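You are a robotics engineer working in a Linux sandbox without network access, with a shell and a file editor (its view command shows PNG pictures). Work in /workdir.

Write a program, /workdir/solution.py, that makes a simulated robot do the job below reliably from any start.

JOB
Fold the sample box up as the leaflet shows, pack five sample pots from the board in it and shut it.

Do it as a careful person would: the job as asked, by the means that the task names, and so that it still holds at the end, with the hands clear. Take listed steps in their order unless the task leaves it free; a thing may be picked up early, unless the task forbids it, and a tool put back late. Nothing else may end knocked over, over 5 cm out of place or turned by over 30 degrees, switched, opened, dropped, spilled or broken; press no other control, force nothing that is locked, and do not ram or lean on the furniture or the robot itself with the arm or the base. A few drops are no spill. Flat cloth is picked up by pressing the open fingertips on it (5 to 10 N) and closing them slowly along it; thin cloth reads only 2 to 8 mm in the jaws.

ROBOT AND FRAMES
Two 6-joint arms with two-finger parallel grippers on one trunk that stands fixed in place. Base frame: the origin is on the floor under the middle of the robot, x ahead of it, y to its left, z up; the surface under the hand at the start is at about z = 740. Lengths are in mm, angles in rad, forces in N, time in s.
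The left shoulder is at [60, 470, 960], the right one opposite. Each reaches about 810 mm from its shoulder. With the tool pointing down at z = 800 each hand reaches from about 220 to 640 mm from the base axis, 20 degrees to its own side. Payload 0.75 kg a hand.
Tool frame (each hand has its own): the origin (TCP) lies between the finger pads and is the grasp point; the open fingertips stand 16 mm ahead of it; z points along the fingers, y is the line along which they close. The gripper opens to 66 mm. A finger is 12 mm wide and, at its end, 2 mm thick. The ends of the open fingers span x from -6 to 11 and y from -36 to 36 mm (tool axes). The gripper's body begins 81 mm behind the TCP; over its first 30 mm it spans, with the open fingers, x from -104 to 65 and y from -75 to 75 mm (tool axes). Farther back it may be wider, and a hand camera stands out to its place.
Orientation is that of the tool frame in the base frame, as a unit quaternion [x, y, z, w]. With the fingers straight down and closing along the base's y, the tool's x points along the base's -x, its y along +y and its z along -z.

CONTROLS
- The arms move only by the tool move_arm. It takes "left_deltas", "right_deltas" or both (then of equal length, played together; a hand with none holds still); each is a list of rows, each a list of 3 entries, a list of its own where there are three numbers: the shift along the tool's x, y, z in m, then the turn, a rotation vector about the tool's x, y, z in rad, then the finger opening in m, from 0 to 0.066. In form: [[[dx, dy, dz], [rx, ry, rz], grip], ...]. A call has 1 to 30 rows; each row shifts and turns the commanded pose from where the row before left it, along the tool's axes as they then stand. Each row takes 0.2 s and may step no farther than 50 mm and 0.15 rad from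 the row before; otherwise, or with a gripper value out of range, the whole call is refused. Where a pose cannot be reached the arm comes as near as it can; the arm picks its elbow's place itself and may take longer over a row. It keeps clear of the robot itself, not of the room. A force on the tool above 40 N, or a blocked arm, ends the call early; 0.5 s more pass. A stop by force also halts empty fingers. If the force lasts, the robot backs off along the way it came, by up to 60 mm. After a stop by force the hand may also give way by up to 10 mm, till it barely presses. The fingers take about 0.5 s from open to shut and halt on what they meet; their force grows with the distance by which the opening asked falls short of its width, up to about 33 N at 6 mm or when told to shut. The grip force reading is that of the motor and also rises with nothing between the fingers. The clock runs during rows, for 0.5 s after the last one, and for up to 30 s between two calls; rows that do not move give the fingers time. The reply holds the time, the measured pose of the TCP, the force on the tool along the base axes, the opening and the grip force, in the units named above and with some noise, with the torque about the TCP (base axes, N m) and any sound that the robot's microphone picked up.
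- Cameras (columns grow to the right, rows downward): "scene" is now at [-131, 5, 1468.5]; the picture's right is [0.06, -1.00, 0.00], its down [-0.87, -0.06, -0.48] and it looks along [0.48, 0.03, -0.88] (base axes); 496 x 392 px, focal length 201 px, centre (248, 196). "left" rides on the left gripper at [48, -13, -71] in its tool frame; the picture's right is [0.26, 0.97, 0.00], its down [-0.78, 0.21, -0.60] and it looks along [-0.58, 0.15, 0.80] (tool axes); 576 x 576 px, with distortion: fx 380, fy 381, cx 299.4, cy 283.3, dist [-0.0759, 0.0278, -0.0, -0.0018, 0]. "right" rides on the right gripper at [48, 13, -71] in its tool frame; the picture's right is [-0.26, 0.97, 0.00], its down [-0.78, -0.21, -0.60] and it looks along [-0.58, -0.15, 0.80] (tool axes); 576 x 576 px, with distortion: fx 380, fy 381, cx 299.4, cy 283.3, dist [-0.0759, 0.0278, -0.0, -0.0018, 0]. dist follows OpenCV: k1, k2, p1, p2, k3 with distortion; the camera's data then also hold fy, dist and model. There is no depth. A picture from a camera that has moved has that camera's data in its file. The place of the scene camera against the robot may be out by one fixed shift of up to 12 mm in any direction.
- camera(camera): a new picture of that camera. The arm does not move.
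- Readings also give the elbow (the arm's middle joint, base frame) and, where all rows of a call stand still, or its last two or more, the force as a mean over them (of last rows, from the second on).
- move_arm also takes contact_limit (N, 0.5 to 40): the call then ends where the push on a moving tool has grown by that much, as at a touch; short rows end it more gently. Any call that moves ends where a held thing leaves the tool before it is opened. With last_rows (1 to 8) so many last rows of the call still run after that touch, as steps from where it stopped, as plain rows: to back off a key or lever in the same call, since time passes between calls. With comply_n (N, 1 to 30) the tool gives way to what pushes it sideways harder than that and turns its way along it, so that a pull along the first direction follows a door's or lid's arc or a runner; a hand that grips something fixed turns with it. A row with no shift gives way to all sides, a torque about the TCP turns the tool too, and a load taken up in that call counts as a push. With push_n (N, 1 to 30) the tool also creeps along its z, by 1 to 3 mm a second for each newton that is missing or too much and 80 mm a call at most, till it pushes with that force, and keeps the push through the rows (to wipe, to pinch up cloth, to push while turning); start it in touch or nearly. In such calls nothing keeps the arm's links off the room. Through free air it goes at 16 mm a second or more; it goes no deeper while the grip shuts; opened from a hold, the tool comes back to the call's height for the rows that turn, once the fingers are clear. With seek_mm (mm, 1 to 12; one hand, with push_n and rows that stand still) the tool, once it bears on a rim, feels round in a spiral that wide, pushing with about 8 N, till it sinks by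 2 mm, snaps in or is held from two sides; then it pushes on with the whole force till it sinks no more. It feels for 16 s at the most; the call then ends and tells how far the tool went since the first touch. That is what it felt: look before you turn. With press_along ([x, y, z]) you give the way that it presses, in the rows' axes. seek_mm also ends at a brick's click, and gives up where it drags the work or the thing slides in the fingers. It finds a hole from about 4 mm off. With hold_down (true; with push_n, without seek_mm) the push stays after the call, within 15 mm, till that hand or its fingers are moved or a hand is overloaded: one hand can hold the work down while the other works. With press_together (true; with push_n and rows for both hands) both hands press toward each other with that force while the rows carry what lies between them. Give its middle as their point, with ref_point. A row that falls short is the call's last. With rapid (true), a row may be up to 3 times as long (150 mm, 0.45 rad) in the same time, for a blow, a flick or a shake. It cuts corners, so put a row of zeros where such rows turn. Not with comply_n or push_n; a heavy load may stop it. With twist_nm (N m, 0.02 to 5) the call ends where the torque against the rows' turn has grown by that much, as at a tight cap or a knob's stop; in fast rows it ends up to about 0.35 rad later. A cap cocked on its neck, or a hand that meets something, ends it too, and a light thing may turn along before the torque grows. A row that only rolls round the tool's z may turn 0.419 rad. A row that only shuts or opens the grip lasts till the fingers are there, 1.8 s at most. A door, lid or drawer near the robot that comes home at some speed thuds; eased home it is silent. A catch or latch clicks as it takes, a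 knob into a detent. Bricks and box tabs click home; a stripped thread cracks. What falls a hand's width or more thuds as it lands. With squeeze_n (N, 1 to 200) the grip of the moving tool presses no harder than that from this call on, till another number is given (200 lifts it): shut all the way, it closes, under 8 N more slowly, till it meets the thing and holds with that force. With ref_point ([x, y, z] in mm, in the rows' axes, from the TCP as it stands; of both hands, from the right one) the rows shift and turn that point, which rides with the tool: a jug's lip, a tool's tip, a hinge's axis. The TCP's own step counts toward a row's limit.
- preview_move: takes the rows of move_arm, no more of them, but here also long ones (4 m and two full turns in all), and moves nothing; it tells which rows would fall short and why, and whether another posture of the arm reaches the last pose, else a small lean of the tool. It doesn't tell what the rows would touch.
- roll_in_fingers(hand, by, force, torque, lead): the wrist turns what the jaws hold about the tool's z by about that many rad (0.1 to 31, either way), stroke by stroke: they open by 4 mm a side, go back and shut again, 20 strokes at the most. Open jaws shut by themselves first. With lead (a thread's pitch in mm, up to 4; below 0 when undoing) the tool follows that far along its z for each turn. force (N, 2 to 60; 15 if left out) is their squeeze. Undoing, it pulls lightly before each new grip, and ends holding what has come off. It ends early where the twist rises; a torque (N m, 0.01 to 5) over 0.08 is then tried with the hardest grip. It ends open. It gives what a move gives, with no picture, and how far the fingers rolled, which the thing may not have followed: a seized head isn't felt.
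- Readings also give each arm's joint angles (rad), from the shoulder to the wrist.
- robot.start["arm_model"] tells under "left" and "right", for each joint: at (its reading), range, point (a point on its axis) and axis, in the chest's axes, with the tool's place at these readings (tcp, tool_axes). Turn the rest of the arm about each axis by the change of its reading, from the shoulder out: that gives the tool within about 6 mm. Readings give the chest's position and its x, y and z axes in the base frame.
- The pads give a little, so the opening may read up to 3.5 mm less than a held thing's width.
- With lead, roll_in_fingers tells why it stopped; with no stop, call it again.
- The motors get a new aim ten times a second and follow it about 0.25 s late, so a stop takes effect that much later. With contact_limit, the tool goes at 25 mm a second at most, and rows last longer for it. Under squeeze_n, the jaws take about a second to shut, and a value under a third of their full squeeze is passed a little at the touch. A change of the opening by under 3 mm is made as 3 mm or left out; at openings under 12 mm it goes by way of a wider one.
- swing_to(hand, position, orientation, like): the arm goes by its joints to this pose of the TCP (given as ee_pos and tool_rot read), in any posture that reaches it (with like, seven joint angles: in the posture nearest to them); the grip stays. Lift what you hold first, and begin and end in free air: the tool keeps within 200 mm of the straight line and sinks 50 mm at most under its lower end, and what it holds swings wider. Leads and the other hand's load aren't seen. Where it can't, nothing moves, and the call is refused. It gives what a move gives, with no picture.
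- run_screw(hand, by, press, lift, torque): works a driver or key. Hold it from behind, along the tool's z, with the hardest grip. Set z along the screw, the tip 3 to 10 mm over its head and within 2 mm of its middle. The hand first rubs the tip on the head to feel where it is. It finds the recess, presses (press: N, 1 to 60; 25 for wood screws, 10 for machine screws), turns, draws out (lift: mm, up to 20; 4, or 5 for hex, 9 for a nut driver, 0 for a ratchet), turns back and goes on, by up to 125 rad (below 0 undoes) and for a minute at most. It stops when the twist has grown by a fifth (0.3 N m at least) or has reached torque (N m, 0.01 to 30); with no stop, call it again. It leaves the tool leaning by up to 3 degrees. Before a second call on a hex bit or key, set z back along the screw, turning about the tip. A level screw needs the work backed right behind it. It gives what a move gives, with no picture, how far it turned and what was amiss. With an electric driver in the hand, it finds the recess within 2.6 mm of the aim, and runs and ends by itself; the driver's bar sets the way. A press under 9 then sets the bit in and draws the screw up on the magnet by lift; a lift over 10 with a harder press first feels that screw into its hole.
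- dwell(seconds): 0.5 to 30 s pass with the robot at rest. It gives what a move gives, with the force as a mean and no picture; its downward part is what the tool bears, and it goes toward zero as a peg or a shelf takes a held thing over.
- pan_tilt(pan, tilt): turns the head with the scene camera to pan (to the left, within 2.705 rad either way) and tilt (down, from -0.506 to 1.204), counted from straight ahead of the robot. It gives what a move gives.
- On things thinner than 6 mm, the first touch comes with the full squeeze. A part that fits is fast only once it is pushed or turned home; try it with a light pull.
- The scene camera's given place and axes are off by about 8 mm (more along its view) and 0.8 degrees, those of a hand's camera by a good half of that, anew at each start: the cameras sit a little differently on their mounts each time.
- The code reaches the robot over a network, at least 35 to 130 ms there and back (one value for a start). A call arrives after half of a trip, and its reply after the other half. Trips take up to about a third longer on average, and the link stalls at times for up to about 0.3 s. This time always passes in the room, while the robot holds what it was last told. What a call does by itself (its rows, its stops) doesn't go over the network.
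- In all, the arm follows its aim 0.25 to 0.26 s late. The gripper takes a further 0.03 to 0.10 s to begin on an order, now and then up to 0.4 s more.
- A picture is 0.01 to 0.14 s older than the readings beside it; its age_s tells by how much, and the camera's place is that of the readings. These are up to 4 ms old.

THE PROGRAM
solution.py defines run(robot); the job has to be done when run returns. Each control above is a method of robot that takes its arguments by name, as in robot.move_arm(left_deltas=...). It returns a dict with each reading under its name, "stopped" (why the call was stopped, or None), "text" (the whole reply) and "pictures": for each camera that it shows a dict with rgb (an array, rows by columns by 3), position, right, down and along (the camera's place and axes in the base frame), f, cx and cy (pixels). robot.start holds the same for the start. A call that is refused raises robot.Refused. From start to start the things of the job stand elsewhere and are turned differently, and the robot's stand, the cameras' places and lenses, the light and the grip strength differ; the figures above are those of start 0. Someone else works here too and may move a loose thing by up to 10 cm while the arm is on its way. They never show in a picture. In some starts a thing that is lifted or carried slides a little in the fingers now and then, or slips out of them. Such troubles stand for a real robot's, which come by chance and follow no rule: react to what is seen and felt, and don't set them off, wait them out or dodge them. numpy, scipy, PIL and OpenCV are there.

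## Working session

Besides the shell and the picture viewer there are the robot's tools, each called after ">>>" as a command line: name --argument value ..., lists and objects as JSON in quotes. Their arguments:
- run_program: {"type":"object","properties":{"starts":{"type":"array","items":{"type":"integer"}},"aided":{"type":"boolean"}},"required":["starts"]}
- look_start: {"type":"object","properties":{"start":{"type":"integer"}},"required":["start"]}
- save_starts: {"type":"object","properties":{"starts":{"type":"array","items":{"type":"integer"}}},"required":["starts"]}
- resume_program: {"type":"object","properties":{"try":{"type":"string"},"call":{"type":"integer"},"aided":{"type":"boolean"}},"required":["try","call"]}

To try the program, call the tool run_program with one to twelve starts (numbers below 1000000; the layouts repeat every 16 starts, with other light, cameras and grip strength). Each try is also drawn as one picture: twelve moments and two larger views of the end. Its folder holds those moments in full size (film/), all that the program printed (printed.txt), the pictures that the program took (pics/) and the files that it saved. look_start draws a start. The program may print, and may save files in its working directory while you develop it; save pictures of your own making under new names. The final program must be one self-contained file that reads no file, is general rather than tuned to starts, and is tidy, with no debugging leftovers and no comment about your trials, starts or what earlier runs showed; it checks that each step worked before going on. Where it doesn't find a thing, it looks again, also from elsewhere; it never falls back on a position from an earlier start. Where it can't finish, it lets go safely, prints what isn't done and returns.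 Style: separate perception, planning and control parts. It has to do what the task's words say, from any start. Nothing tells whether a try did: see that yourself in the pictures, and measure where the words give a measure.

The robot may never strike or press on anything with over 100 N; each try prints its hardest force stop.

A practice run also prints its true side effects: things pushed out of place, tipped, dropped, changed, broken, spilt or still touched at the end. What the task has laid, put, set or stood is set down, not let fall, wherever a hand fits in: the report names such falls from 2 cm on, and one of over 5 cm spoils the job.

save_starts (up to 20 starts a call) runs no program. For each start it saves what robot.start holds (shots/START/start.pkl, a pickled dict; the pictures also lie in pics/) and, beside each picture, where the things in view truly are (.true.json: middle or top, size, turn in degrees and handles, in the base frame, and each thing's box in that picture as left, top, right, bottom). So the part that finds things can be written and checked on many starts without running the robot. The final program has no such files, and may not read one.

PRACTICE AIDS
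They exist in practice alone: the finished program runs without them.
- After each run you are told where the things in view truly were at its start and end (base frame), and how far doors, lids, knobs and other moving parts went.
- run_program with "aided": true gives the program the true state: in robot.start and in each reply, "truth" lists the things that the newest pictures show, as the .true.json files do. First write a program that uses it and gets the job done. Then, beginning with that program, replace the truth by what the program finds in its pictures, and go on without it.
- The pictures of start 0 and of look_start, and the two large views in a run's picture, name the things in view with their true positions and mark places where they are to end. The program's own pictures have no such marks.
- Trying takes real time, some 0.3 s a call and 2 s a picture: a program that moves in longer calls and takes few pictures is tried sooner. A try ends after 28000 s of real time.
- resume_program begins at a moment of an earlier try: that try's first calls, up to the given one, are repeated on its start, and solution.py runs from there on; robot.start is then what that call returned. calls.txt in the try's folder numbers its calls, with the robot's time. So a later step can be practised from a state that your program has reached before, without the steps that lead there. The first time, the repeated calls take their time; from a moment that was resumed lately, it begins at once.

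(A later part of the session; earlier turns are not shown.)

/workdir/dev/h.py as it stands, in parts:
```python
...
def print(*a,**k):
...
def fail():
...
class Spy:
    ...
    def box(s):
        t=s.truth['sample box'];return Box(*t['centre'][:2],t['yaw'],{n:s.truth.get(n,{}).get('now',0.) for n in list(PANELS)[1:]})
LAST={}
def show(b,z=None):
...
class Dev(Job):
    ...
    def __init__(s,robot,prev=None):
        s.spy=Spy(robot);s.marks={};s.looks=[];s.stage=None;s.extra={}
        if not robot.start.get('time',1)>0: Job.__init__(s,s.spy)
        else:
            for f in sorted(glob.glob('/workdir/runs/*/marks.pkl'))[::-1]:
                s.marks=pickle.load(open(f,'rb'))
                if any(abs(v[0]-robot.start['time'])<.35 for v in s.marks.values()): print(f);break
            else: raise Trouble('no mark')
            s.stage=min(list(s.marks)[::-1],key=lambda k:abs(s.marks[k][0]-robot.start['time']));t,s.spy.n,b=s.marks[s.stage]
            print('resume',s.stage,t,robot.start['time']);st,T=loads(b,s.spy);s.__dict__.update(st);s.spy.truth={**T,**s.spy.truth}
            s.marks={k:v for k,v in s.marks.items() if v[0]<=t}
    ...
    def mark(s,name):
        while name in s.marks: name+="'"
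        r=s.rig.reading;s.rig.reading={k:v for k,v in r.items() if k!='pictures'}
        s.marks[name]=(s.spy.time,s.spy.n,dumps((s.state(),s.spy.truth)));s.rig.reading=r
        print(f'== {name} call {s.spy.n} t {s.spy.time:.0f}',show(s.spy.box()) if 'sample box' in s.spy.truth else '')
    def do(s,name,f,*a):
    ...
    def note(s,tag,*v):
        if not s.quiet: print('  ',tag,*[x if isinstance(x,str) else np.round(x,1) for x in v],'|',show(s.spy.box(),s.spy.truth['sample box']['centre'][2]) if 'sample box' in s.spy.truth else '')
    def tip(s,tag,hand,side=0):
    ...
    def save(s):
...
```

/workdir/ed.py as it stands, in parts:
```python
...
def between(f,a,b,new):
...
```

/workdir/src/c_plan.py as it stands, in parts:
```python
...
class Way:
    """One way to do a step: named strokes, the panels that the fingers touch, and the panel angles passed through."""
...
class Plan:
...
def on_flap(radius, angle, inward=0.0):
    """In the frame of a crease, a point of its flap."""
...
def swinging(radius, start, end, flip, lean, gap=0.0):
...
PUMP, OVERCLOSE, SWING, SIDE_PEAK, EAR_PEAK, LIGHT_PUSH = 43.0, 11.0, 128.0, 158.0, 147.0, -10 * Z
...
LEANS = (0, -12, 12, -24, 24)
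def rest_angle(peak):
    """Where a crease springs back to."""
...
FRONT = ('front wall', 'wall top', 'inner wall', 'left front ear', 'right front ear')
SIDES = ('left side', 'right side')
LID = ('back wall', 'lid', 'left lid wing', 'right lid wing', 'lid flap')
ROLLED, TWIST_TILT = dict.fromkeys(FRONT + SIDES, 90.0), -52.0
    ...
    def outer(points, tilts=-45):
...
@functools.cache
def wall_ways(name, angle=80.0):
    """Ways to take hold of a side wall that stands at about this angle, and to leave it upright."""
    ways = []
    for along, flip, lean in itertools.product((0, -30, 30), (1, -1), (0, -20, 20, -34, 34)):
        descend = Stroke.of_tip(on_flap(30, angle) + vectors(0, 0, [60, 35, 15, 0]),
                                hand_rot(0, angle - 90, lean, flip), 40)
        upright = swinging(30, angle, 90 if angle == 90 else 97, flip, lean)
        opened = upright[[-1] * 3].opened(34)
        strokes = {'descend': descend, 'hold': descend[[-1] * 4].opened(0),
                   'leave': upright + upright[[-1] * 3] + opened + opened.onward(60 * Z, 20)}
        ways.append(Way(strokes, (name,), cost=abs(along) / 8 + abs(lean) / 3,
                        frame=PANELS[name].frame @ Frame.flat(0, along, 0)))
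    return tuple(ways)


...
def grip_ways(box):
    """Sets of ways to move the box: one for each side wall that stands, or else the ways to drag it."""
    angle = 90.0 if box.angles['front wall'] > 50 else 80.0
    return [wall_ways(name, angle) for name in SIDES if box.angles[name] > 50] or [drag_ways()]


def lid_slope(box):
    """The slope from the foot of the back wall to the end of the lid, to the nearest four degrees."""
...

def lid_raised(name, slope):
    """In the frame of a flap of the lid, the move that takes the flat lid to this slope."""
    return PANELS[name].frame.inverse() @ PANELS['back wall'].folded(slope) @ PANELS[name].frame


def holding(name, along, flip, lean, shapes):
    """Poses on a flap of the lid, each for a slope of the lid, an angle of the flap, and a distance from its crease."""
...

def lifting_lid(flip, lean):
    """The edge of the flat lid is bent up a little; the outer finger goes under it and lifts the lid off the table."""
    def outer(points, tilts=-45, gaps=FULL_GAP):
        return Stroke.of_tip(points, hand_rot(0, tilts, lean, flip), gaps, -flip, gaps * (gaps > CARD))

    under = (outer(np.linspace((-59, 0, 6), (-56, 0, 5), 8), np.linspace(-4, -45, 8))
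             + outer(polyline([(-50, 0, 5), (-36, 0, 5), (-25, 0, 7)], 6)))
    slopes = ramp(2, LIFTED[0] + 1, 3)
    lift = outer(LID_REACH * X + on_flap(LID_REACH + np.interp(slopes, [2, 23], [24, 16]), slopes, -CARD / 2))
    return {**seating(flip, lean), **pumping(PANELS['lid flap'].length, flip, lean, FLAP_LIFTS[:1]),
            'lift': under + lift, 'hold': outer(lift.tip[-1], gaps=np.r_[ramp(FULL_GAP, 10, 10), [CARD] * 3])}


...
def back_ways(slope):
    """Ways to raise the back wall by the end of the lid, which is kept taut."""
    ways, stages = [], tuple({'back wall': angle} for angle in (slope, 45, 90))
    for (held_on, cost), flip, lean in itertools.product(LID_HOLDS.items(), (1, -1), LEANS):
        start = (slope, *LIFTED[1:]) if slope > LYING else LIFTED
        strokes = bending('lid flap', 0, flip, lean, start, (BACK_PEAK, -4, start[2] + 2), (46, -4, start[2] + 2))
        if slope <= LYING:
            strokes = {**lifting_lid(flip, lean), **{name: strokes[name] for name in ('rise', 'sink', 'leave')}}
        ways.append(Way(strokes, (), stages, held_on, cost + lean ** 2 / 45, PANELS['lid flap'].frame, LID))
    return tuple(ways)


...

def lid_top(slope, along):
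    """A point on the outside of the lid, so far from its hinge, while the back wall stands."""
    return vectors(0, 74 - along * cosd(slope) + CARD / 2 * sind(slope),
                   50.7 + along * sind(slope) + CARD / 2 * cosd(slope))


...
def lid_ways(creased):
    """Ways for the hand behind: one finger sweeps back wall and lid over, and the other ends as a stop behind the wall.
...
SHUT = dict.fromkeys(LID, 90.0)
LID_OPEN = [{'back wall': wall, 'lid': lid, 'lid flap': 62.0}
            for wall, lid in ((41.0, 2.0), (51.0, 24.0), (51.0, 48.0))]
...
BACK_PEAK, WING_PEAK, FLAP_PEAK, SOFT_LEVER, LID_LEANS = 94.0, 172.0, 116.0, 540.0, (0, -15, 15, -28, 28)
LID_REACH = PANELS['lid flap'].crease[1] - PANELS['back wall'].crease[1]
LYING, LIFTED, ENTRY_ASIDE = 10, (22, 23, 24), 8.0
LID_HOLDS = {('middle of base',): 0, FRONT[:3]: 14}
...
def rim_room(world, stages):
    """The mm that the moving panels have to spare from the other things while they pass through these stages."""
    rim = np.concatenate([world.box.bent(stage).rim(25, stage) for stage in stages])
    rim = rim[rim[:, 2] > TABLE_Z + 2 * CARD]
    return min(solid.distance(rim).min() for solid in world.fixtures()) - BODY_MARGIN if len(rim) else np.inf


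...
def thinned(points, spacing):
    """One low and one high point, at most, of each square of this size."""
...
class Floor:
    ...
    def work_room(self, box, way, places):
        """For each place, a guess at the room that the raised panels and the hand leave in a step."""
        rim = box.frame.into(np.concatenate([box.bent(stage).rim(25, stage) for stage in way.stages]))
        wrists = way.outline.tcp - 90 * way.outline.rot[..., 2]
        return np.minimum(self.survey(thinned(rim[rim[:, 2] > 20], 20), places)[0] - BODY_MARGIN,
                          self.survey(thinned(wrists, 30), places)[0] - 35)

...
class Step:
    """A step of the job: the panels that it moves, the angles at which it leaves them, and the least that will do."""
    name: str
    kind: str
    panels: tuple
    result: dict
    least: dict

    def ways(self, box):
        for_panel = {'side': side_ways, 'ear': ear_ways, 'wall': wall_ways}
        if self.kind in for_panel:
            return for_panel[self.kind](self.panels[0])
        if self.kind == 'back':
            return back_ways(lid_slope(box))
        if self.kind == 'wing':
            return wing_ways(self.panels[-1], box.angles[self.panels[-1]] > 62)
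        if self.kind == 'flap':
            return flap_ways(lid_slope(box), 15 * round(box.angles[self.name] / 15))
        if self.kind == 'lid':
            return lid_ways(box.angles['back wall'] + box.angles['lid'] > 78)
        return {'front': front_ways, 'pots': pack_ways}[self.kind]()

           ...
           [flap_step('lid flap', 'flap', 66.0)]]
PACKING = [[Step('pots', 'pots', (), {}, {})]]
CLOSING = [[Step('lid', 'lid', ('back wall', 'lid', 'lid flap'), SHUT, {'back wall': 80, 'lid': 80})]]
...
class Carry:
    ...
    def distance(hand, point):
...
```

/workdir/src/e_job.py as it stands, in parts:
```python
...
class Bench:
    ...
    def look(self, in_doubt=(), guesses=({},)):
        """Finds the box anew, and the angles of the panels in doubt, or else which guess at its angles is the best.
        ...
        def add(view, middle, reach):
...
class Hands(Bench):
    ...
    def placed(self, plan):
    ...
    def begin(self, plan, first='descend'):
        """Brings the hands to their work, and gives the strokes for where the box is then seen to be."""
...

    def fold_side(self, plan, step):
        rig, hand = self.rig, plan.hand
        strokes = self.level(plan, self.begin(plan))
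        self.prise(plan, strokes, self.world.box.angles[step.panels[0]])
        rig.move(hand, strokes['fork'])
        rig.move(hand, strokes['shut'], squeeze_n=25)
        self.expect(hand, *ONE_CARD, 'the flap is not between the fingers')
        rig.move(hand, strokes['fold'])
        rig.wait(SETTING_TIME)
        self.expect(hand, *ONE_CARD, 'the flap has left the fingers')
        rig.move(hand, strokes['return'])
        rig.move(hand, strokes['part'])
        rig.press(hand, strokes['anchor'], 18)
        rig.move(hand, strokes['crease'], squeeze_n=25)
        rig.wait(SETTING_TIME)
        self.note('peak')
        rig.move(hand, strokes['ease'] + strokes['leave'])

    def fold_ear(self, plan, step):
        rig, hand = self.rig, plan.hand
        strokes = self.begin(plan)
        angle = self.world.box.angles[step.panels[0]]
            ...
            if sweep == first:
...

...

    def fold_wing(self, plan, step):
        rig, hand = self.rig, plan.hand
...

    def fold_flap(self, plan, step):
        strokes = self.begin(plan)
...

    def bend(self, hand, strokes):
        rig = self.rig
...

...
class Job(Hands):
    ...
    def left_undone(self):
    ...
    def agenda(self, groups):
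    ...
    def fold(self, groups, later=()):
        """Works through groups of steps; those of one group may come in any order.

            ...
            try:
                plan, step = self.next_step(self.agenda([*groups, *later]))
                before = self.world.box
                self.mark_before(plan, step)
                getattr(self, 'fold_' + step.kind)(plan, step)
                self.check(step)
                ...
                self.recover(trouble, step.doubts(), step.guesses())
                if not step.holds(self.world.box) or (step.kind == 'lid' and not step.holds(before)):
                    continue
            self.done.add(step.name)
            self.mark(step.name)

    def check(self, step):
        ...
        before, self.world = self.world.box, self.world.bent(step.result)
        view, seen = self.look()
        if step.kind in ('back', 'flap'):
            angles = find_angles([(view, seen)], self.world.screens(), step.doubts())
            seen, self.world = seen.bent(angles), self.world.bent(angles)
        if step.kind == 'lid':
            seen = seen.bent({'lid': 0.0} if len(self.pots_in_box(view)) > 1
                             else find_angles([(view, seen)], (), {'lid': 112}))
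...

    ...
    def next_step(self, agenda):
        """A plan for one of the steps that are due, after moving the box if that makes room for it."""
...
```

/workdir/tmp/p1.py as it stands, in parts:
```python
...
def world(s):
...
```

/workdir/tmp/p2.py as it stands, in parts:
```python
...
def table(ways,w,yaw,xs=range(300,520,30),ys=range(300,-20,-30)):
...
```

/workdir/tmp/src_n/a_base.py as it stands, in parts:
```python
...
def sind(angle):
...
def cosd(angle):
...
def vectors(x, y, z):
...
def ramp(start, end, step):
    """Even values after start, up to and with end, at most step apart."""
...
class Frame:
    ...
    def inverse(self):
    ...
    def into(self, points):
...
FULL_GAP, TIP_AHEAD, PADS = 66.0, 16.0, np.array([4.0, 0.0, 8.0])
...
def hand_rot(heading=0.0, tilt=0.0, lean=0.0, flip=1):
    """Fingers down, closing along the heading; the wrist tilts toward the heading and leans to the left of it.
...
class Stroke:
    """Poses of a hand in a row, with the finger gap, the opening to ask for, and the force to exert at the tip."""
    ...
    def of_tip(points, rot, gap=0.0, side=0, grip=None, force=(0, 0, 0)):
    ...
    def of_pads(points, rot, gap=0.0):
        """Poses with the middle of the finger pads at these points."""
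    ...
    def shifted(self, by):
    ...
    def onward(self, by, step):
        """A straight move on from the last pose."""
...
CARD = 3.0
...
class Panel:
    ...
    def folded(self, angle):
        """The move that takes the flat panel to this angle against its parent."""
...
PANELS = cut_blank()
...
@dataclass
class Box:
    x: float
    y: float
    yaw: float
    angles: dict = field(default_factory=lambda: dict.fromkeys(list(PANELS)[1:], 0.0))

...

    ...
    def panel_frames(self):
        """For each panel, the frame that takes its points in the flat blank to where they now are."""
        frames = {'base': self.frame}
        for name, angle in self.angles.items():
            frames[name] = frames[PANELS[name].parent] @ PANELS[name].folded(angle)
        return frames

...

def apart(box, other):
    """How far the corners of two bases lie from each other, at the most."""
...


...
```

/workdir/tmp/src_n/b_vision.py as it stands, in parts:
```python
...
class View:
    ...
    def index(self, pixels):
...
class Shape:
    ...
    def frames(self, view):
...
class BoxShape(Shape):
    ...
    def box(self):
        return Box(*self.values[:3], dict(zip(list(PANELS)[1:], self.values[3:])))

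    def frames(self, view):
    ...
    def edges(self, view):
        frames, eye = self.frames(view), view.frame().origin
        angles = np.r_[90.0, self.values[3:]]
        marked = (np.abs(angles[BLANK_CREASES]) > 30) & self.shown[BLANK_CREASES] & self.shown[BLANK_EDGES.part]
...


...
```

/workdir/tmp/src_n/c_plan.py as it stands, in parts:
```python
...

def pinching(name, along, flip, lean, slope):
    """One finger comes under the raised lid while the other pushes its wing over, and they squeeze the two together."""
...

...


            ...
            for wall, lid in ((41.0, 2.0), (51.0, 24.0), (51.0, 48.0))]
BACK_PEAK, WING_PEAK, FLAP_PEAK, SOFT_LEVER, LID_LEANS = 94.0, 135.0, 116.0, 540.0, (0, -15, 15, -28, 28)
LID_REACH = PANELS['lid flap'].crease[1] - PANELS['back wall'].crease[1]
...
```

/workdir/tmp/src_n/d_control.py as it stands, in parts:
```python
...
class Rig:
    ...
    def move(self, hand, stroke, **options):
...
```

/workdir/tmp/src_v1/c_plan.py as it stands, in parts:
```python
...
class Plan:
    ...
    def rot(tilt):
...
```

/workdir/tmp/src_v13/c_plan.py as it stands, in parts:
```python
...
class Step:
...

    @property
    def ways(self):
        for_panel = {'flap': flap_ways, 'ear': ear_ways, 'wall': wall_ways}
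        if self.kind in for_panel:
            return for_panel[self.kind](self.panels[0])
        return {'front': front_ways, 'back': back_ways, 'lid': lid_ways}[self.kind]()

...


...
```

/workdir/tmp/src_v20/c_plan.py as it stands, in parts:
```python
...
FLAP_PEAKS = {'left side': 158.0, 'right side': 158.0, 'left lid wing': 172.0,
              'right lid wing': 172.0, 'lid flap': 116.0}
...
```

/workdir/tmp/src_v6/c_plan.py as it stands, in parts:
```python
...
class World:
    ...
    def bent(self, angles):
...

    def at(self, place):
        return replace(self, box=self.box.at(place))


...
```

```bash
cd /workdir && sed -n '/^def creasing/,/^@functools.cache\ndef ear_ways/p' tmp/src_v20/c_plan.py | sed -n 1,50p; sed -n 1,14p src/a_base.py; grep -n "PADS\b.*=" src/a_base.py | head; cat tmp/p4.py
```

```text
def creasing(start, behind, points, flip, lean):
    """With a standing flap between the fingers, one goes down behind it; the other presses it over by these points."""
    anchor = vectors(behind, 0, CARD)
    over = Stroke.of_tip(anchor + 10 * Z, hand_rot(0, 3, lean, flip), FULL_GAP, flip)
    to_flap = np.r_[vectors([-64], 0, [3]), points - anchor]
    gaps, tilts = np.linalg.norm(to_flap, axis=1), np.degrees(np.arctan2(to_flap[:, 2], -to_flap[:, 0]))
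    crease = Stroke.of_tip(anchor, hand_rot(0, tilts, lean, flip), gaps, flip, force=-18 * Z)
    part = Stroke.of_tip(np.linspace(start, anchor + 10 * Z, 7)[1:],
                         hand_rot(0, np.linspace(-15, 3, 7)[1:], lean, flip),
                         np.minimum(np.linspace(0, 80, 7)[1:], FULL_GAP), flip)
    back = replace(crease, grip=gaps + 4)[np.r_[-1, len(gaps) - 1:0:-2]].pushing(LIGHT_PUSH)
    return {'part': part, 'anchor': over.shifted(-10 * Z), 'crease': crease,
            'leave': back + over + over.onward(70 * Z, 20)}


SEAT_ROCK, SEAT_PUSH, SEAT_LEVER, TIP_CLEAR, BEHIND = 2.2, 12.0, 56.0, 0.4, 7.0
PUMP, OVERCLOSE, SWING, EAR_PEAK, LIGHT_PUSH = 43.0, 11.0, 128.0, 147.0, -10 * Z
FLAP_PEAKS = {'left side': 158.0, 'right side': 158.0, 'left lid wing': 172.0,
              'right lid wing': 172.0, 'lid flap': 116.0}
FLAP_LIFTS, RISES = (0, 17), np.r_[np.linspace(0, 2.1, 5), 3, 4.5, ramp(4.5, PUMP, 3.5)]
LEANS = (0, -12, 12, -24, 24)


def rest_angle(peak):
    """Where a crease springs back to."""
    return 0.65 * (peak - 11)


@functools.cache
def flap_ways(name):
    """Ways to fold a flap while its parent lies flat."""
    panel, peak, ways = PANELS[name], FLAP_PEAKS[name], []
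    angles, swing = ramp(70, peak, 8), min(peak, SWING)
    points = np.r_[vectors([-14], 0, [17]), on_flap(np.linspace(24, 30, len(angles)), angles, -CARD / 2)]
    for along, flip, lean in itertools.product((0, -22, 22), (1, -1), LEANS):
        fork, radius = forking(panel.length, flip, lean)
        strokes = {**seating(flip, lean), **pumping(panel.length, flip, lean, FLAP_LIFTS), **fork,
                   'fold': swinging(radius, 60, swing, flip, lean),
                   'return': swinging(radius, swing, rest_angle(swing), flip, lean)}
        if peak > swing:
            strokes.update(creasing(on_flap(radius, rest_angle(swing)), 46, points, flip, lean))
        else:
            opened = strokes['return'][[-1] * 3].opened(34)
            strokes['leave'] = opened + opened.onward(-60 * opened.rot[0, :, 2], 20)
        ways.append(Way(strokes, (name,), ({name: 60}, {name: swing}), (), abs(along) / 8 + lean ** 2 / 45,
                        panel.frame @ Frame.flat(0, along, 0)))
    return tuple(ways)


@functools.cache
"""Fold a roll-end sample box, pack five pots in it and shut it.

Parts: geometry, models (arms, hands, box), perception, planning, control, and the job itself.
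Lengths are in mm. Joint angles are in rad, all other angles in degrees. The box frame has its origin on the table
under the middle of the base panel, Y toward the lid and X to the right as seen from the front wall.
"""
import contextlib
import functools
import itertools
import re
from dataclasses import dataclass, field, replace

import cv2
import numpy as np
156:FULL_GAP, TIP_AHEAD, PADS = 66.0, 16.0, np.array([4.0, 0.0, 8.0])
exec(open('tmp/p1.py').read().split("if __name__")[0])
import builtins
def simulate(s,seed):
    rng=np.random.default_rng(seed*100+s)
    w=world(s);tag=''
    jig=lambda w,a=5:w.at(w.box.place+rng.uniform(-a,a,3)*[1,1,0.4])
    w=jig(w)
    if seed%2:
        for _ in range(200):
            ang=rng.uniform(0,6.3);d=rng.uniform(40,100)*np.array([np.cos(ang),np.sin(ang),0])
            v=replace(w,board=w.board+d,pots=[p+d for p in w.pots])
            if board_solid(v.board).distance(v.box.rim(10)).min()>12 and v.board[0]>300 and all(p[0]>230 for p in v.pots): w=v;tag=f'board+{d[:2].round()}';break
    todo=[list(g) for g in FOLDING+PACKING+CLOSING];out=[];t0=time.time();moved=0
    while todo:
        plans=[(choose(st.ways(w.box),w,AMPLE-5),st) for st in todo[0]]
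        ok=[(p,st) for p,st in plans if p and ((p.merit>=GOOD_ROOM and st.name!='pots') or moved)]
        if ok:
            p,st=max(ok,key=lambda e:e[0].merit);w=w.bent(st.result);todo[0].remove(st);moved=0
            out.append(f"{''.join(x[0] for x in st.name.split()).upper()}{p.hand[0]}{p.merit:.0f}"+(f'[{p.way.cost:.0f}]' if st.kind=='front' else ''))
            if not todo[0]: todo.pop(0)
            if st.name!='pots': w=jig(w,4)
            continue
        if moved>3: out.append('STUCK');break
        path=plan_station(w,todo);moved+=1
        if path is None: out.append('NOSTATION '+todo[0][0].name);w=jig(w,0.5);continue
        legs=''
        while len(path)>1:
            p,part=plan_slide(w,path)
            if not p: legs+='X';break
            legs+=p.hand[0];w=jig(w.at(part[-1]),3);path=path[len(part)-1:]
        out.append(f"->({w.box.x:.0f},{w.box.y:.0f},{wrap(w.box.yaw):.0f}){legs}")
    builtins.print(s,seed,tag,' '.join(out),f'{time.time()-t0:.0f}s',flush=True)
for seed in eval(sys.argv[2]):
    for s in eval(sys.argv[1]): simulate(s,seed)
```

```bash
cd /workdir && cp tmp/src_n/* src/ && cat > tmp/e.py <<'EOF'
import sys; sys.path.insert(0,'tmp'); from ed import *
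old=open('tmp/src_v20/c_plan.py').read(); oldj=open('tmp/src_v20/e_job.py').read()
def cut(s,a,b): i=s.index(a); return s[i:s.index(b,i+1)]
# model
sub('A','''class Box:
    x: float''','''class Box:
    """Each panel has an angle against its parent, but base and back wall have theirs against the table.

    The box can rock on the crease between these two: it rests either on its base or on its lid."""
    x: float''')
sub('A','dict.fromkeys(list(PANELS)[1:], 0.0))','dict.fromkeys(PANELS, 0.0))')
sub('A','''    def at(self, place):
        return Box(''','''    @property
    def rocked(self):
        return self.angles['base'] > 10

    def at(self, place):
        return Box(''')
sub('A','''        frames = {'base': self.frame}
        for name, angle in self.angles.items():
            frames[name] = frames[PANELS[name].parent] @ PANELS[name].folded(angle)
''','''        frames = {'base': self.frame @ PANELS['back wall'].folded(-self.angles['base'])}
        for name, angle in list(self.angles.items())[1:]:
            parent = self.frame if name == 'back wall' else frames[PANELS[name].parent]
            frames[name] = parent @ PANELS[name].folded(angle)
''')
sub('A','''def apart(box, other):''','''def swept(box, stages):
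    """Points of the panels that move while the box passes through these stages."""
    rim = box.rim(25)
    moved = [box.bent(stage).rim(25) for stage in stages]
    return np.concatenate([points[np.linalg.norm(points - rim, axis=1) > CARD] for points in moved])


def apart(box, other):''')
sub('B','dict(zip(list(PANELS)[1:], self.values[3:]))','dict(zip(PANELS, self.values[3:]))')
sub('B','np.r_[90.0, self.values[3:]]','np.r_[90.0, self.values[4:]]')
# plan
between('C','PUMP, OVERCLOSE, SWING,','@functools.cache\ndef ear_ways',cut(old,'PUMP, OVERCLOSE, SWING,','@functools.cache\ndef ear_ways'))
between('C','def pinching(name','def lifting_lid','')
between('C','@functools.cache\ndef wing_ways','def lid_top','''@functools.cache
def rock_ways(slope, angle, back):
    """Ways to take the lid by its flap, and to fold that while the box is rocked back, or else to rock it forward."""
    start = (slope, max(angle, 30), 24 if slope else 28)
    peak, end = (((0, FLAP_PEAKS['lid flap'], 26), (0, rest_angle(FLAP_PEAKS['lid flap']), 26)) if back
                 else [(UPRIGHT['back wall'] - 2, angle, 28)] * 2)
    return tuple(Way(bending(flip, lean, start, peak, end), (), (ROCKED, UPRIGHT), (), lean ** 2 / 45,
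                     PANELS['lid flap'].frame, LID) for flip, lean in itertools.product((1, -1), LEANS))


''')
between('C','def lid_raised(name','def lifting_lid','''def holding(flip, lean, shapes):
    """Poses on the lid's flap, each for a slope of the lid, an angle of the flap, and a distance from its crease."""
    flat = PANELS['lid flap'].frame
    poses = [Stroke.of_pads(on_flap(radius, angle), hand_rot(0, angle - 90, lean, flip))
             .placed(flat.inverse() @ PANELS['back wall'].folded(slope) @ flat) for slope, angle, radius in shapes]
    return sum(poses[1:], poses[0])


def bending(flip, lean, start, peak, end):
    """The fingers take the lid's flap, move it from the start to the peak and to the end, and let it go.

    A lid in the air may be lower than it seems, so the fingers come wide open and keep low."""
    first, rise, sink = (holding(flip, lean, shapes) for shapes in ([start], ramp(start, peak, 5), ramp(peak, end, 5)))
    gap, aside = (FULL_GAP, -8 * flip * first.rot[0, :, 1]) if start[0] else (40, np.zeros(3))
    opened = sink[[-1] * 3].opened(34)
    return {'descend': first[[0] * 4].opened(gap).shifted(aside + np.outer([-70, -45, -20, 0], first.rot[0, :, 2])),
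            'hold': first[[0] * 6].shifted(np.outer(np.linspace(1, 0, 6), aside)), 'rise': rise, 'sink': sink,
            'leave': opened + opened.onward(-60 * opened.rot[0, :, 2], 20)}


''')
sub('C',"bending('lid flap', 0, flip, lean, start, (BACK_PEAK","bending(flip, lean, start, (BACK_PEAK")
sub('C','BACK_PEAK, WING_PEAK, FLAP_PEAK, SOFT_LEVER, LID_LEANS = 94.0, 135.0, 116.0, 540.0,','BACK_PEAK, SOFT_LEVER, LID_LEANS = 94.0, 540.0,')
sub('C','LYING, LIFTED, ENTRY_ASIDE = 10, (22, 23, 24), 8.0','''LYING, LIFTED = 10, (22, 23, 24)
UPRIGHT, SAGGED, ROCKED = ({'base': base, 'back wall': wall, 'lid': 0.0}
                           for base, wall in ((0.0, 40.0), (0.0, 20.0), (37.0, 0.0)))''')
between('C','def wall_ways(name','@functools.cache\ndef drag_ways','''def wall_ways(name, angle=80.0, tip=0.0):
    """Ways to take hold of a side wall that stands at about this angle, and to leave it upright."""
    ways, frame = [], PANELS['back wall'].folded(-tip) @ PANELS[name].frame
    for along, flip, lean in itertools.product((0, -30, 30), (1, -1), (0, -20, 20, -34, 34)):
        cost, lean = abs(along) / 8 + abs(lean) / 3, lean - tip * PANELS[name].frame.rot[1, 1]
        descend = Stroke.of_tip(on_flap(30, angle) + vectors(0, 0, [60, 35, 15, 0]),
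                                hand_rot(0, angle - 90, lean, flip), 40)
        upright = swinging(30, angle, 90 if angle == 90 else 97, flip, lean)
        opened = upright[[-1] * 3].opened(34)
        strokes = {'descend': descend, 'hold': descend[[-1] * 4].opened(0),
                   'leave': upright + upright[[-1] * 3] + opened + opened.onward(60 * Z, 20)}
        ways.append(Way(strokes, (name,), cost=cost, frame=frame @ Frame.flat(0, along, 0)))
    return tuple(ways)


''')
sub('C','''    angle = 90.0 if box.angles['front wall'] > 50 else 80.0
    return [wall_ways(name, angle) for''','''    angle, tip = 90.0 if box.angles['front wall'] > 50 else 80.0, ROCKED['base'] if box.rocked else 0.0
    return [wall_ways(name, angle, tip) for''')
between('C','''    rim = np.concatenate([world.box.bent(stage).rim(25, stage)''','''    return min(solid.distance(rim)''','''    rim = swept(world.box, stages)
''')
between('C','''        rim = box.frame.into(np.concatenate([box.bent(stage).rim(25, stage)''','''        wrists =''','''        rim = box.frame.into(swept(box, way.stages))
''')
sub('C','thinned(rim[rim[:, 2] > 20], 20)','thinned(rim, 20)')
between('C','''    def ways(self, box):''','''PACKING = ''','''    def method(self, box):
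        """A flap that lies on the table has to be prised up before the box can be rocked by it."""
        return 'flap' if self.kind == 'rock' and box.rocked and box.angles['lid flap'] < 50 else self.kind

    def ways(self, box):
        for_panel, method = {'flap': flap_ways, 'ear': ear_ways, 'wall': wall_ways}, self.method(box)
        if method in for_panel:
            return for_panel[method](self.panels[0])
        if method == 'back':
            return back_ways(lid_slope(box))
        if method == 'rock':
            return rock_ways(lid_slope(box), 11 * round(box.angles['lid flap'] / 11), self.result['base'] > 0)
        if method == 'lid':
            return lid_ways(box.angles['back wall'] + box.angles['lid'] > 78)
        return {'front': front_ways, 'pots': pack_ways}[method]()

    def doubts(self):
        """For each panel that has to be looked for if the step goes wrong, the most that its angle can then be."""
        return {name: min(self.result[name] + 45, 112) for name in self.panels if self.kind != 'lid'}

    def guesses(self):
        """The shapes of the box to choose from after the step. A lid that is not tucked in springs open."""
        if self.kind == 'lid':
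            return *LID_OPEN, SHUT
        return (UPRIGHT, SAGGED, ROCKED) if set(self.panels) & set(LID) else ({},)

    def holds(self, box):
        angles = {**box.angles, 'back crease': box.angles['base'] + box.angles['back wall']}
        return all(angles[name] >= least for name, least in self.least.items())


def flap_step(name, angle, needs=()):
    return Step(name, 'flap', (name,), {name: angle}, {name: angle - 15}, needs)


BACK_WALL = Step('back wall', 'back', ('back wall', 'lid', 'lid flap'), {**UPRIGHT, 'lid flap': 0.0}, {'back crease': 30})
LID_FLAP = Step('lid flap', 'rock', ('lid flap',), {**ROCKED, 'lid flap': 66.0}, {'base': 20, 'lid flap': 51},
                (BACK_WALL,))
FOLDING = [[flap_step(name, 86.0) for name in SIDES],
           [Step(name, 'ear', (name,), {name: 85.0, PANELS[name].parent: 80.0}, {name: 76})
            for name in PANELS if 'ear' in name],
           [Step(f'{name} upright', 'wall', (name,), {name: 85.0}, {name: 78}) for name in SIDES],
           [Step('front wall', 'front', ('front wall', 'inner wall'), ROLLED, dict.fromkeys(FRONT[:3], 78))],
           [BACK_WALL], [LID_FLAP],
           [flap_step(name, 100.0, (BACK_WALL, LID_FLAP)) for name in LID if 'wing' in name],
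           [Step('box on its base', 'rock', ('lid flap',), {**UPRIGHT, 'lid flap': 66.0}, {'back wall': 15})]]
''')
sub('C','''    """A step of the job: the panels that it moves, the angles at which it leaves them, and the least that will do."""''','''    """A step of the job: the panels that it moves, the angles at which it leaves them, and the least that will do.

    The steps that it needs have to hold while it is done."""''')
sub('C','''    least: dict

''','''    least: dict
    needs: tuple = ()

''')
# job
between('J','    def fold_side(self','    def fold_ear',cut(oldj,'    def fold_flap(self','    def fold_ear'))
between('J','    def fold_wing(self','    def bend(self','''    def fold_rock(self, plan, step):
        strokes = self.begin(plan)
        self.rig.move(plan.hand, strokes['descend'])
        self.note('entered')
        self.bend(plan.hand, strokes)

''')
sub('J',"getattr(self, 'fold_' + step.kind)(plan, step)","getattr(self, 'fold_' + step.method(before))(plan, step)")
sub('J','''                if not step.holds(self.world.box) or (step.kind == 'lid' and not step.holds(before)):
                    continue
            self.done.add(step.name)
''','''                if not step.holds(self.world.box) or (step.kind == 'lid' and not step.holds(before)):
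                    continue
            self.done.add(step.name)
''')
sub('J','''                plan, step = self.next_step(self.agenda([*groups, *later]))
''','''                self.done -= {needed.name for due in self.agenda(groups)[0] for needed in due.needs
                              if not needed.holds(self.world.box)}
                plan, step = self.next_step(self.agenda([*groups, *later]))
''')
between('J','''        view, seen = self.look()
        if step.kind in''','''        if step.kind == 'lid':
            seen''','''        view, seen = self.look(guesses=({},) if step.kind == 'lid' else step.guesses())
        if step.kind == 'back':
            self.world = self.world.bent({'back wall': seen.angles['back wall']})
''')
sub('H','''t=s.truth['sample box'];return Box(*t['centre'][:2],t['yaw'],{n:s.truth.get(n,{}).get('now',0.) for n in list(PANELS)[1:]})''','''t=s.truth['sample box'];A={n:s.truth.get(n,{}).get('now',0.) for n in PANELS};tip=np.degrees(np.arcsin(np.clip((t['centre'][2]-741.5)/74,0,1)));tip*=tip>2.5 and A['back wall']>10
        A['base']=tip;A['back wall']-=tip;back=74*(1-cosd(tip));return Box(t['centre'][0]+back*sind(t['yaw']),t['centre'][1]-back*cosd(t['yaw']),t['yaw'],A)''')
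sub('H','''show(s.spy.box(),s.spy.truth['sample box']['centre'][2])''','show(s.spy.box())')
sub('H','''s.__dict__.update(st);''','''s.__dict__.update(st);s.world.box.angles={'base':0.,**s.world.box.angles};''')
EOF
python -c "exec(open('tmp/e.py').read())"; grep -n "\.rim(" src/*.py | cut -c1-150
cat > dev/l7.py <<'EOF'
MOST_TROUBLES=3
def run(robot):
    j=Dev(robot);t=time.time()
    try: j.fold(FOLDING,PACKING+CLOSING)
    except Exception: fail()
    finally:
        builtins.print(len(j.done),'done',j.troubles,'troubles',j.left_undone()[:1],f'{time.time()-t:.0f}s');j.save()
EOF
./mk.sh dev/l7.py; head -12 tmp/p1.py; (time python tmp/p4.py "[4]" "[0]") 2>&1 | tail -8
```

```text
src/a_base.py:442:    rim = box.rim(25)
src/a_base.py:443:    moved = [box.bent(stage).rim(25) for stage in stages]
src/c_plan.py:671:        rim = world.box.frame.into(world.box.rim(20))
src/c_plan.py:672:        walls = world.box.frame.into(world.box.bent(ROLLED).rim(20, SIDES if may_turn else ()))
src/e_job.py:88:                view = self.view(hand, blank.box.rim(50), distance, taken)
src/e_job.py:124:            taken.append(self.view(hand, self.world.box.rim(50), 350, taken))
import sys,time,pickle,glob,os;sys.path.insert(0,".")
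exec("".join(open(f).read() for f in sorted(glob.glob("src/*.py"))+["dev/h.py"]));LOUD=True
np.set_printoptions(precision=1,suppress=True,linewidth=220)
LAY={0:((409,206,-19),(406,-205,165),(708,427,-76)),1:((315,136,-98),(330,-199,145),(676,545,-96)),2:((295,114,-119),(416,-249,178),(566,495,-96)),3:((341,211,-88),(363,-107,33),(662,630,-77)),4:((350,170,-4),(315,-234,143),(640,505,-81)),5:((301,221,27),(315,-125,27),(699,527,-90)),6:((370,232,-65),(452,-57,191),(797,637,-88)),7:((404,277,-96),(434,-72,242),(731,660,-104)),8:((294,197,-63),(433,-136,-59),(639,567,-77)),9:((344,172,-68),(388,-141,200),(719,583,-94)),10:((326,103,-29),(395,-186,-57),(667,433,-78)),11:((327,128,-80),(329,-161,64),(562,531,-85)),12:((336,204,-102),(472,-112,147),(714,558,-84)),13:((304,292,-96),(328,-103,153),(552,618,-98)),14:((338,290,-123),(374,-125,-82),(632,615,-95)),15:((381,261,-51),(479,-145,147),(760,600,-85))}
def world(s):
    b,bo,lf=LAY[s];F=on_table(bo)
    return World(Box(*b),np.array(bo,float),np.array(lf,float),[F.out([x,y,9]) for x,y in ((-40,-85),(-40,0),(-40,85),(40,43),(40,-43))])
if __name__=='__main__':
  t=time.time();flap_ways('left side');print(time.time()-t)
  for s in LAY:
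    w=world(s);t=time.time();o=[]
    for n in ('left side','right side'):
4 0  ->(292,189,-2)l RSl20 ->(415,189,69)l LSl17 RFEl20 RBEl20 LFEl20 LBEl20 LSUl20 RSUl20 ->(343,180,143)l FWl15[0] ->(357,48,8)l BWl6 LFl17 RLWl19 ->(322,422,-175)l LLWl20 BOIBl20 ->(338,202,-169)l Pl20 Lr14 21s

real	0m21.949s
user	0m21.967s
sys	0m0.184s
```

>>> resume_program --try "123_start100" --call 345 --aided true

```text
start 100: the program ran to its end; ended at 1288 s after 140 calls; force stops 0; side effects: none; picture: runs/130_start100/film.png
truly, at the start (base frame, mm): sample box middle [350.0, 170.0, 741.0], turned -4.0 degrees; sample pot middle [398.0, -191.0, 761.0], turned 113.0 degrees; sample box inside top [350.0, 171.0, 743.0], turned -4.0 degrees; sample pot middle [347.0, -258.0, 761.0], turned 147.0 degrees; sample pot middle [295.0, -326.0, 761.0], turned -179.0 degrees; sample pot middle [257.0, -244.0, 761.0], turned 164.0 degrees; sample pot middle [309.0, -176.0, 761.0], turned 130.0 degrees; sample box inner wall middle [339.0, 16.0, 741.0], turned to -0.0 degrees (shut 90.0, open 0.0); sample box wall top middle [341.0, 43.0, 741.0], turned to -0.0 degrees (shut 90.0, open 0.0); sample box front wall middle [343.0, 71.0, 741.0], turned to -0.0 degrees (shut 90.0, open 0.0); sample box left front ear middle [217.0, 80.0, 741.0], turned to -0.0 degrees (shut 90.0, open 0.0); sample box right front ear middle [468.0, 60.0, 741.0], turned to -0.0 degrees (shut 90.0, open 0.0); sample box left side middle [225.0, 179.0, 741.0], turned to 0.0 degrees (shut 90.0, open 0.0); board middle [315.0, -234.0, 744.0], turned 143.0 degrees; sample box right side middle [476.0, 160.0, 741.0], turned to 0.0 degrees (shut 90.0, open 0.0); sample box back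 wall middle [358.0, 268.0, 741.0], turned to -0.0 degrees (shut 90.0, open 0.0)
truly, at the end (base frame, mm): sample box middle [622.0, 69.0, 741.0], turned 61.0 degrees; sample pot middle [396.0, -194.0, 761.0], turned 114.0 degrees; sample box inside top [620.0, 69.0, 743.0], turned 61.0 degrees; sample pot middle [346.0, -262.0, 761.0], turned 147.0 degrees; sample pot middle [295.0, -330.0, 761.0], turned -179.0 degrees; sample pot middle [256.0, -248.0, 761.0], turned 164.0 degrees; sample pot middle [307.0, -180.0, 761.0], turned 130.0 degrees; sample box left lid wing middle [439.0, 62.0, 832.0], turned to 101.8 degrees (shut 90.0, open 0.0); sample box lid flap middle [433.0, 171.0, 879.0], turned to 65.0 degrees (shut 90.0, open 0.0); sample box lid middle [476.0, 148.0, 816.0], turned to -0.6 degrees (shut 90.0, open 0.0); sample box left back ear middle [522.0, 38.0, 767.0], turned to 84.7 degrees (shut 90.0, open 0.0); sample box left side middle [573.0, -21.0, 766.0], turned to 88.8 degrees (shut 90.0, open 0.0); sample box back wall middle [540.0, 113.0, 757.0], turned to 39.5 degrees (shut 90.0, open 0.0); sample box right lid wing middle [529.0, 226.0, 832.0], turned to 100.5 degrees (shut 90.0, open 0.0); sample box wall top middle [684.0, 35.0, 791.0], turned to 81.8 degrees (shut 90.0, open 0.0); sample box left front ear middle [649.0, -29.0, 767.0], turned to 89.6 degrees (shut 90.0, open 0.0)
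truly, parts that move: sample box inner wall turns from 90 (shut) to 0 (open) degrees: -0 at the start, -0 to 97.3 on the way, 97.2 at the end; sample box wall top turns from 90 (shut) to 0 (open) degrees: -0 at the start, -0 to 81.8 on the way, 81.8 at the end; sample box front wall turns from 90 (shut) to 0 (open) degrees: -0 at the start, -0 to 89.5 on the way, 89.5 at the end; sample box left front ear turns from 90 (shut) to 0 (open) degrees: -0 at the start, -0 to 89.6 on the way, 89.6 at the end; sample box right front ear turns from 90 (shut) to 0 (open) degrees: -0 at the start, -0 to 89.6 on the way, 89.6 at the end; sample box left side turns from 90 (shut) to 0 (open) degrees: 0 at the start, 0 to 88.9 on the way, 88.8 at the end; sample box right side turns from 90 (shut) to 0 (open) degrees: 0 at the start, 0 to 89.3 on the way, 89.2 at the end; sample box back wall turns from 90 (shut) to 0 (open) degrees: -0 at the start, -0 to 41.9 on the way, 39.5 at the end
14 done 0 troubles ['pots'] 425s
```

```bash
cd /workdir && cat runs/130_start100/out.txt | head -100
```

```text
/workdir/runs/129_start100/marks.pkl
resume before left lid wing' 906.9 906.9
   station [623.3  68.9  60.6] | 392,80,-10 RS:89 RFE:90 RBE:86 FW:90 WT:82 IW:97 BW:42 LF:4 LS:89 LFE:90 LBE:85
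   fit 353 l 0 0.66 [4.2 1.4 0.3] FW:-8 IW:-10
   the wall is no 2.0 | 390,81,-10 
   fit 361 l 54 0.77 [ 6.  -0.2 -0.4] WT:+8 IW:-10
  plan lid flap left 17 3.2
== before lid flap call 361 t 952 618,69,61 
   fit 366 l 0 0.81 [ 3.7  1.8 -0.2] IW:-8
   entered | 618,69,61 
   the flap is no 2.0 | 621,66,61 BW:38 LF:29
   the flap has l 2.0 | 617,69,61 B:37 BW:0 LF:115
   sunk | 619,71,61 LF:68
   left | 619,71,61 
   fit 376 l 54 0.50 [ 2.7 -4.6  0.2] B:-37 FW:+6 IW:-11 BW:+35
   fit 376 l 54 0.42 [-3.5  2.3  0.2] B:-37 RBE:+11 WT:+9 IW:-6 BW:+27 LBE:+9
   fit 376 l 54 0.80 [7.3 0.1 0.1] WT:+7 IW:-7
   fit 380 l 54 0.31 [ 28.5 -27.4  -0.9] B:-37 IW:-8 BW:+40
   fit 380 l 54 0.23 [46.3  3.   0.3] B:-37 IW:-8 BW:+21
   fit 380 l 54 0.77 [ 4.7 -0.1  0.2] WT:+7 IW:-10
   fit 383 l 54 0.21 [52.2 12.3  0.5] B:-37 IW:-8 BW:+41
   fit 383 l 54 0.23 [ 29.8 -32.4   0.1] B:-37 IW:-8 BW:+19
   fit 383 l 54 0.74 [5.1 0.3 0. ] WT:+7 IW:-10
   seen 62.2 | 619,71,61 
== lid flap call 383 t 1014 619,71,61 
  plan left lid wing left 17 2.75
== before left lid wing'' call 383 t 1014 619,71,61 
   fit 387 l 0 0.76 [5.2 0.5 0.5] WT:+8 IW:-7
   seat 0.7 | 619,71,61 
   rock 0.1 -3.1 178.0 26.3 | 619,71,61 LLW:45
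   rock 1.2 -8.0 178.0 23.1 | 622,74,60 LLW:67
   the flap is no 3.1 | 620,76,61 LLW:52
   the flap has l 2.0 | 621,71,62 LLW:129
   peak | 620,72,62 LLW:172
   fit 414 l 54 0.48 [ 4.2 -2.1  0.2] B:-37 FW:+7 IW:-12 BW:+35
   fit 414 l 54 0.42 [ 0.3 11.2 -0. ] B:-37 RBE:+9 WT:+9 IW:-7 BW:+23 LBE:+12
   fit 414 l 54 0.81 [7.5 0.5 0.1] WT:+7 IW:-7
   fit 418 l 54 0.24 [42.8 -1.2  0.3] B:-37 IW:-8 BW:+40
   fit 418 l 54 0.25 [41.3 -1.4  0.5] B:-37 IW:-8 BW:+22
   fit 418 l 54 0.79 [ 5.4  0.7 -0.1] WT:+7 IW:-10
   fit 421 l 54 0.24 [49.9 12.2 -0.2] B:-37 IW:-8 BW:+40
   fit 421 l 54 0.27 [45.3  4.3 -0.1] B:-37 IW:-8 BW:+21
   fit 421 l 54 0.77 [5.7 1.1 0. ] WT:+6 IW:-10
   seen 98.1 | 620,72,62 LLW:102
== left lid wing call 421 t 1114 620,72,62 
  plan right lid wing left 14 5.95
== before right lid wing call 421 t 1114 620,72,62 
   fit 425 l 0 0.77 [ 2.8  1.2 -0.7] WT:+9 IW:-11
   seat 0.2 | 620,72,62 
   rock -1.0 -8.5 19.0 25.3 | 620,72,62 
   rock -1.0 -2.9 19.0 27.2 | 620,72,62 RLW:44
   rock 0.3 -4.7 19.0 24.5 | 620,72,62 RLW:69
   the flap is no 4.2 | 614,69,61 RLW:50
   the flap has l 2.0 | 620,70,62 RLW:128
   peak | 618,70,61 RLW:170
   fit 456 l 54 0.37 [4.6 3.2 0.4] B:-37 IW:-11 BW:+38
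   fit 456 l 54 0.40 [-1.1  9.1  0.1] B:-37 RBE:+9 WT:+9 IW:-6 BW:+23 LBE:+8
   fit 456 l 54 0.79 [ 6.7 -0.5  0.3] WT:+7 IW:-7
   fit 460 l 54 0.25 [43.6 -0.7 -0.3] B:-37 IW:-7 BW:+41
   fit 460 l 54 0.33 [ 30.4 -30.5  -1. ] B:-37 IW:-8 BW:+19
   fit 460 l 54 0.78 [ 5.  -0.7  0.3] WT:+7 IW:-10
   fit 464 l 54 0.36 [1.3 0.6 0.2] B:-37 RBE:+7 IW:-10 BW:+35
   fit 464 l 54 0.45 [-3.4 -2.8 -0.2] B:-37 RBE:+9 WT:+7 IW:-8 BW:+24
   fit 464 l 54 0.78 [7.7 1.1 0.2] WT:+8 IW:-7 LF:-6
   seen 103.2 | 616,71,61 RLW:100
== right lid wing call 464 t 1234 616,71,61 
  plan box on its base left 14 3.2
== before box on its base call 464 t 1234 616,71,61 
   fit 468 l 0 0.65 [11.3 -1.3  0.4] WT:+8 IW:-7 LF:-6
   entered | 616,71,61 
   the flap is no 2.0 | 621,67,61 LF:66
   the flap has l 2.0 | 622,69,61 B:0 BW:40
   sunk | 622,69,61 
   left | 622,69,61 
   fit 477 l 54 0.76 [5.1 2.6 0.3] WT:+7 IW:-8
   fit 477 l 54 0.65 [ 4.5 -3.3  0.7] WT:+7 IW:-9 BW:-14 LF:+7
   fit 477 l 54 0.38 [20.1  3.   7.1] B:+35 FW:+6 WT:+9 IW:-7 BW:-40 RLW:+6
   fit 481 l 54 0.79 [ 3.  -0.2  0.4] IW:-7
   fit 481 l 54 0.55 [2.7 0.2 0.7] IW:-7 BW:-17
   fit 481 l 54 0.25 [-11.7  17.6 -25.6] B:+36 WT:+9 IW:-7 BW:-40
   fit 485 l 54 0.80 [ 4.9 -1.7  0.2] IW:-10
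   fit 485 l 54 0.68 [ 1.8 -1.1  0.4] WT:+8 IW:-8 BW:-17
   fit 485 l 54 0.31 [-34.1 -11.2 -24.4] B:+36 WT:+9 IW:-7 BW:-40
   seen 63.4 | 622,69,61 
== box on its base call 485 t 1288 622,69,61 
```

```bash
cd /workdir && mkdir -p tmp/src_r130 && cp src/* tmp/src_r130/ && (python tmp/p4.py "[0,1,2,3,4,5,6,7]" "[0,1]" > tmp/p4a.txt 2>&1 & python tmp/p4.py "[8,9,10,11,12,13,14,15]" "[0,1]" > tmp/p4b.txt 2>&1; wait); cat tmp/p4a.txt tmp/p4b.txt | sed 's/.*FW/FW/' | paste <(cat tmp/p4a.txt tmp/p4b.txt | cut -c1-5) -
```

```text
0 0  	FWl15[0] ->(482,99,25)l BWl15 LFl17 RLWl20 ->(526,175,25)l LLWl20 BOIBl20 ->(437,78,-27)l Pl17 Ll20 19s
1 0  	FWl13[0] ->(372,31,-20)l BWl16 LFl20 ->(520,-15,43)l RLWl20 LLWl16 ->(322,133,-5)l BOIBl20 ->(324,133,-9)l Pl20 Ll18 21s
2 0  	FWl13[1] ->(348,18,2)l BWl16 LFl15 ->(478,170,89)l RLWl17 LLWl9 ->(326,134,4)l BOIBl20 ->(323,134,-5)l Pl20 Ll14 22s
3 0  	FWl-3[8] ->(485,101,25)l BWl12 LFl17 RLWl20 ->(398,439,154)l LLWl8 BOIBl16 ->(427,170,-158)l Pl20 Lr11 17s
4 0  	FWl15[0] ->(357,48,8)l BWl6 LFl17 RLWl19 ->(322,422,-175)l LLWl20 BOIBl20 ->(338,202,-169)l Pl20 Lr14 20s
5 0  	FWl4[3] ->(480,86,26)l BWl18 LFl17 RLWl20 ->(461,87,6)l LLWl10 BOIBl19 ->(372,121,8)l Pl20 ->(373,120,-23)l Ll8 22s
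6 0  	FWl9[2] ->(362,147,6)l BWl14 LFl20 RLWl17 ->(557,219,47)l LLWl20 BOIBl17 ->(329,143,4)l Pl20 Ll13 16s
7 0  	FWl6[2] ->(422,154,8)l BWl6 LFl20 RLWl14 ->(480,163,11)l LLWl16 BOIBl20 ->(330,146,1)l Pl20 Ll12 12s
0 1 b	FWl14[3] ->(445,72,14)l BWl18 LFl20 ->(525,130,58)l RLWl20 LLWl17 ->(420,83,-18)l BOIBl20 ->(420,80,-18) Pl17 Ll18 23s
1 1 b	FWl14[0] ->(466,22,22)l BWl12 LFl17 RLWl14 ->(420,60,-15)l LLWl14 BOIBl17 ->(332,55,-15)l Pl20 Ll19 22s
2 1 b	FWl13[0] ->(347,11,4)l BWl8 LFl17 ->(588,43,131)l LLWr17 RLWr16 ->(337,141,-156)l BOIBr17 ->(340,138,-157) Pl20 Lr19 27s
3 1 b	FWl10[0] ->(472,104,22)l BWl15 LFl17 RLWl17 ->(532,197,20)l LLWl17 BOIBl20 ->(425,93,-29)l Pl17 Ll16 13s
4 1 b	FWl15[0] ->(482,79,33)l BWl17 LFl17 ->(618,79,62)l LLWl17 RLWl14 BOIBl15 ->(430,73,-16)ll Pl17 Ll12 14s
5 1 b	FWl9[2] ->(442,78,13)l BWl20 LFl20 ->(513,97,54)l RLWl20 LLWl14 ->(436,67,-20)l BOIBl17 ->(433,63,-25)l Pl17 Ll17 25s
6 1 b	FWl14[3] ->(317,98,-26)l BWl20 LFl17 ->(593,327,48)l LLWl20 RLWl19 BOIBl20 ->(318,147,-11)l Pl20 Ll15 21s
7 1 b	FWl8[2] ->(485,95,24)l BWl15 LFl17 RLWl20 ->(330,134,-57)l LLWl16 BOIBl17 ->(348,161,-136)l Pl20 Lr12 13s
8 0  	FWl13[1] ->(349,163,1)l BWl11 LFl20 RLWl13 ->(503,190,45)l LLWl9 BOIBl17 ->(380,113,-23)l Pl20 Ll20 19s
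9 0  	FWl6[2] ->(368,76,11)l BWl10 LFl17 RLWl17 ->(492,254,11)l LLWl14 BOIBl20 ->(357,128,-19)l Pl20 Ll12 18s
10 0 	FWl14[0] ->(373,36,9)l BWl19 LFl18 RLWl20 ->(329,169,-32)l LLWl12 BOIBl14 ->(332,144,-33)l Pl20 Ll19 15s
11 0 	FWl0[3] ->(340,44,-5)l BWl19 LFl20 ->(548,60,64)l LLWl12 RLWl9 ->(356,70,-4)l BOIBl20 ->(350,74,-14)l Pl20 Ll9 21s
12 0 	FWl14[1] ->(329,158,-45)l BWl8 LFl20 LLWl17 ->(329,131,-3)l RLWl17 BOIBl20 ->(332,131,-11)l Pl20 Ll18 15s
13 0 	FWl4[1] ->(385,136,13)ll BWl12 ->(566,20,35)l LFl17 LLWl20 ->(345,140,2)l RLWl14 BOIBl15 ->(341,141,0)l Pl20 Ll11 23s
14 0 	FWl-7[8] ->(335,153,-5)l BWl10 LFl20 RLWl12 ->(319,397,-179)l LLWl17 BOIBl20 ->(343,174,-139)l Pl20 Lr14 17s
15 0 	FWl15[3] ->(464,105,19)l BWl15 LFl20 RLWl17 ->(330,146,-59)l LLWl20 BOIBl14 ->(353,130,-33)l Pl20 Ll20 16s
8 1 b	FWl5[2] ->(348,143,-20)l BWl9 LFl20 ->(548,132,57)l LLWl20 RLWl20 ->(324,133,-5)l BOIBl20 ->(321,129,-11)l Pl20 ->(333,129,-36)l Ll15 20s
9 1 b	FWl2[3] ->(480,102,22)l BWl13 LFl20 ->(528,283,58)l RLWl20 LLWl17 ->(309,149,0)l BOIBl16 ->(334,89,12)l Pl20 ->(545,-33,-22)r Ll9 26s
10 1 	FWl10[0] ->(482,83,29)l BWl19 LFl17 RLWl12 ->(432,89,-8)l LLWl17 BOIBl20 ->(419,92,-24)l Pl19 Ll19 19s
11 1 	FWl1[3] ->(347,39,-0)l BWl20 LFl20 ->(526,7,59)l RLWl19 ->(313,394,-180)ll LLWl20 BOIBl14 ->(340,183,-154)l Pl20 Lr16 19s
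12 1 	FWl10[0] ->(312,121,-49)l BWl17 LFl20 LLWl17 ->(316,139,-3)l RLWl17 BOIBl17 ->(312,141,-3) Pl20 Ll10 14s
13 1 	13 1 board+[70.  1.] ->(346,274,-97)l RSl11 LSl9 RBEl20 ->(513,232,-84)l RFEl20 LFEl20 LBEl18 RSUl13 ->(360,199,-82)l LSUl20 NOSTATION front wall NOSTATION front wall NOSTATION front wall NOSTATION front wall STUCK 14s
14 1 	FWl14[1] ->(474,90,21)l BWl18 LFl17 ->(550,-8,47)l LLWl20 RLWl20 ->(325,154,0)l BOIBl20 ->(324,142,-17)l Pl20 Ll20 21s
15 1 	FWl14[1] ->(352,163,-1)l BWl9 LFl20 RLWl14 ->(326,134,-60)l LLWl20 ->(344,133,-35)l BOIBl20 ->(345,135,-35) Pl20 Ll19 22s
```

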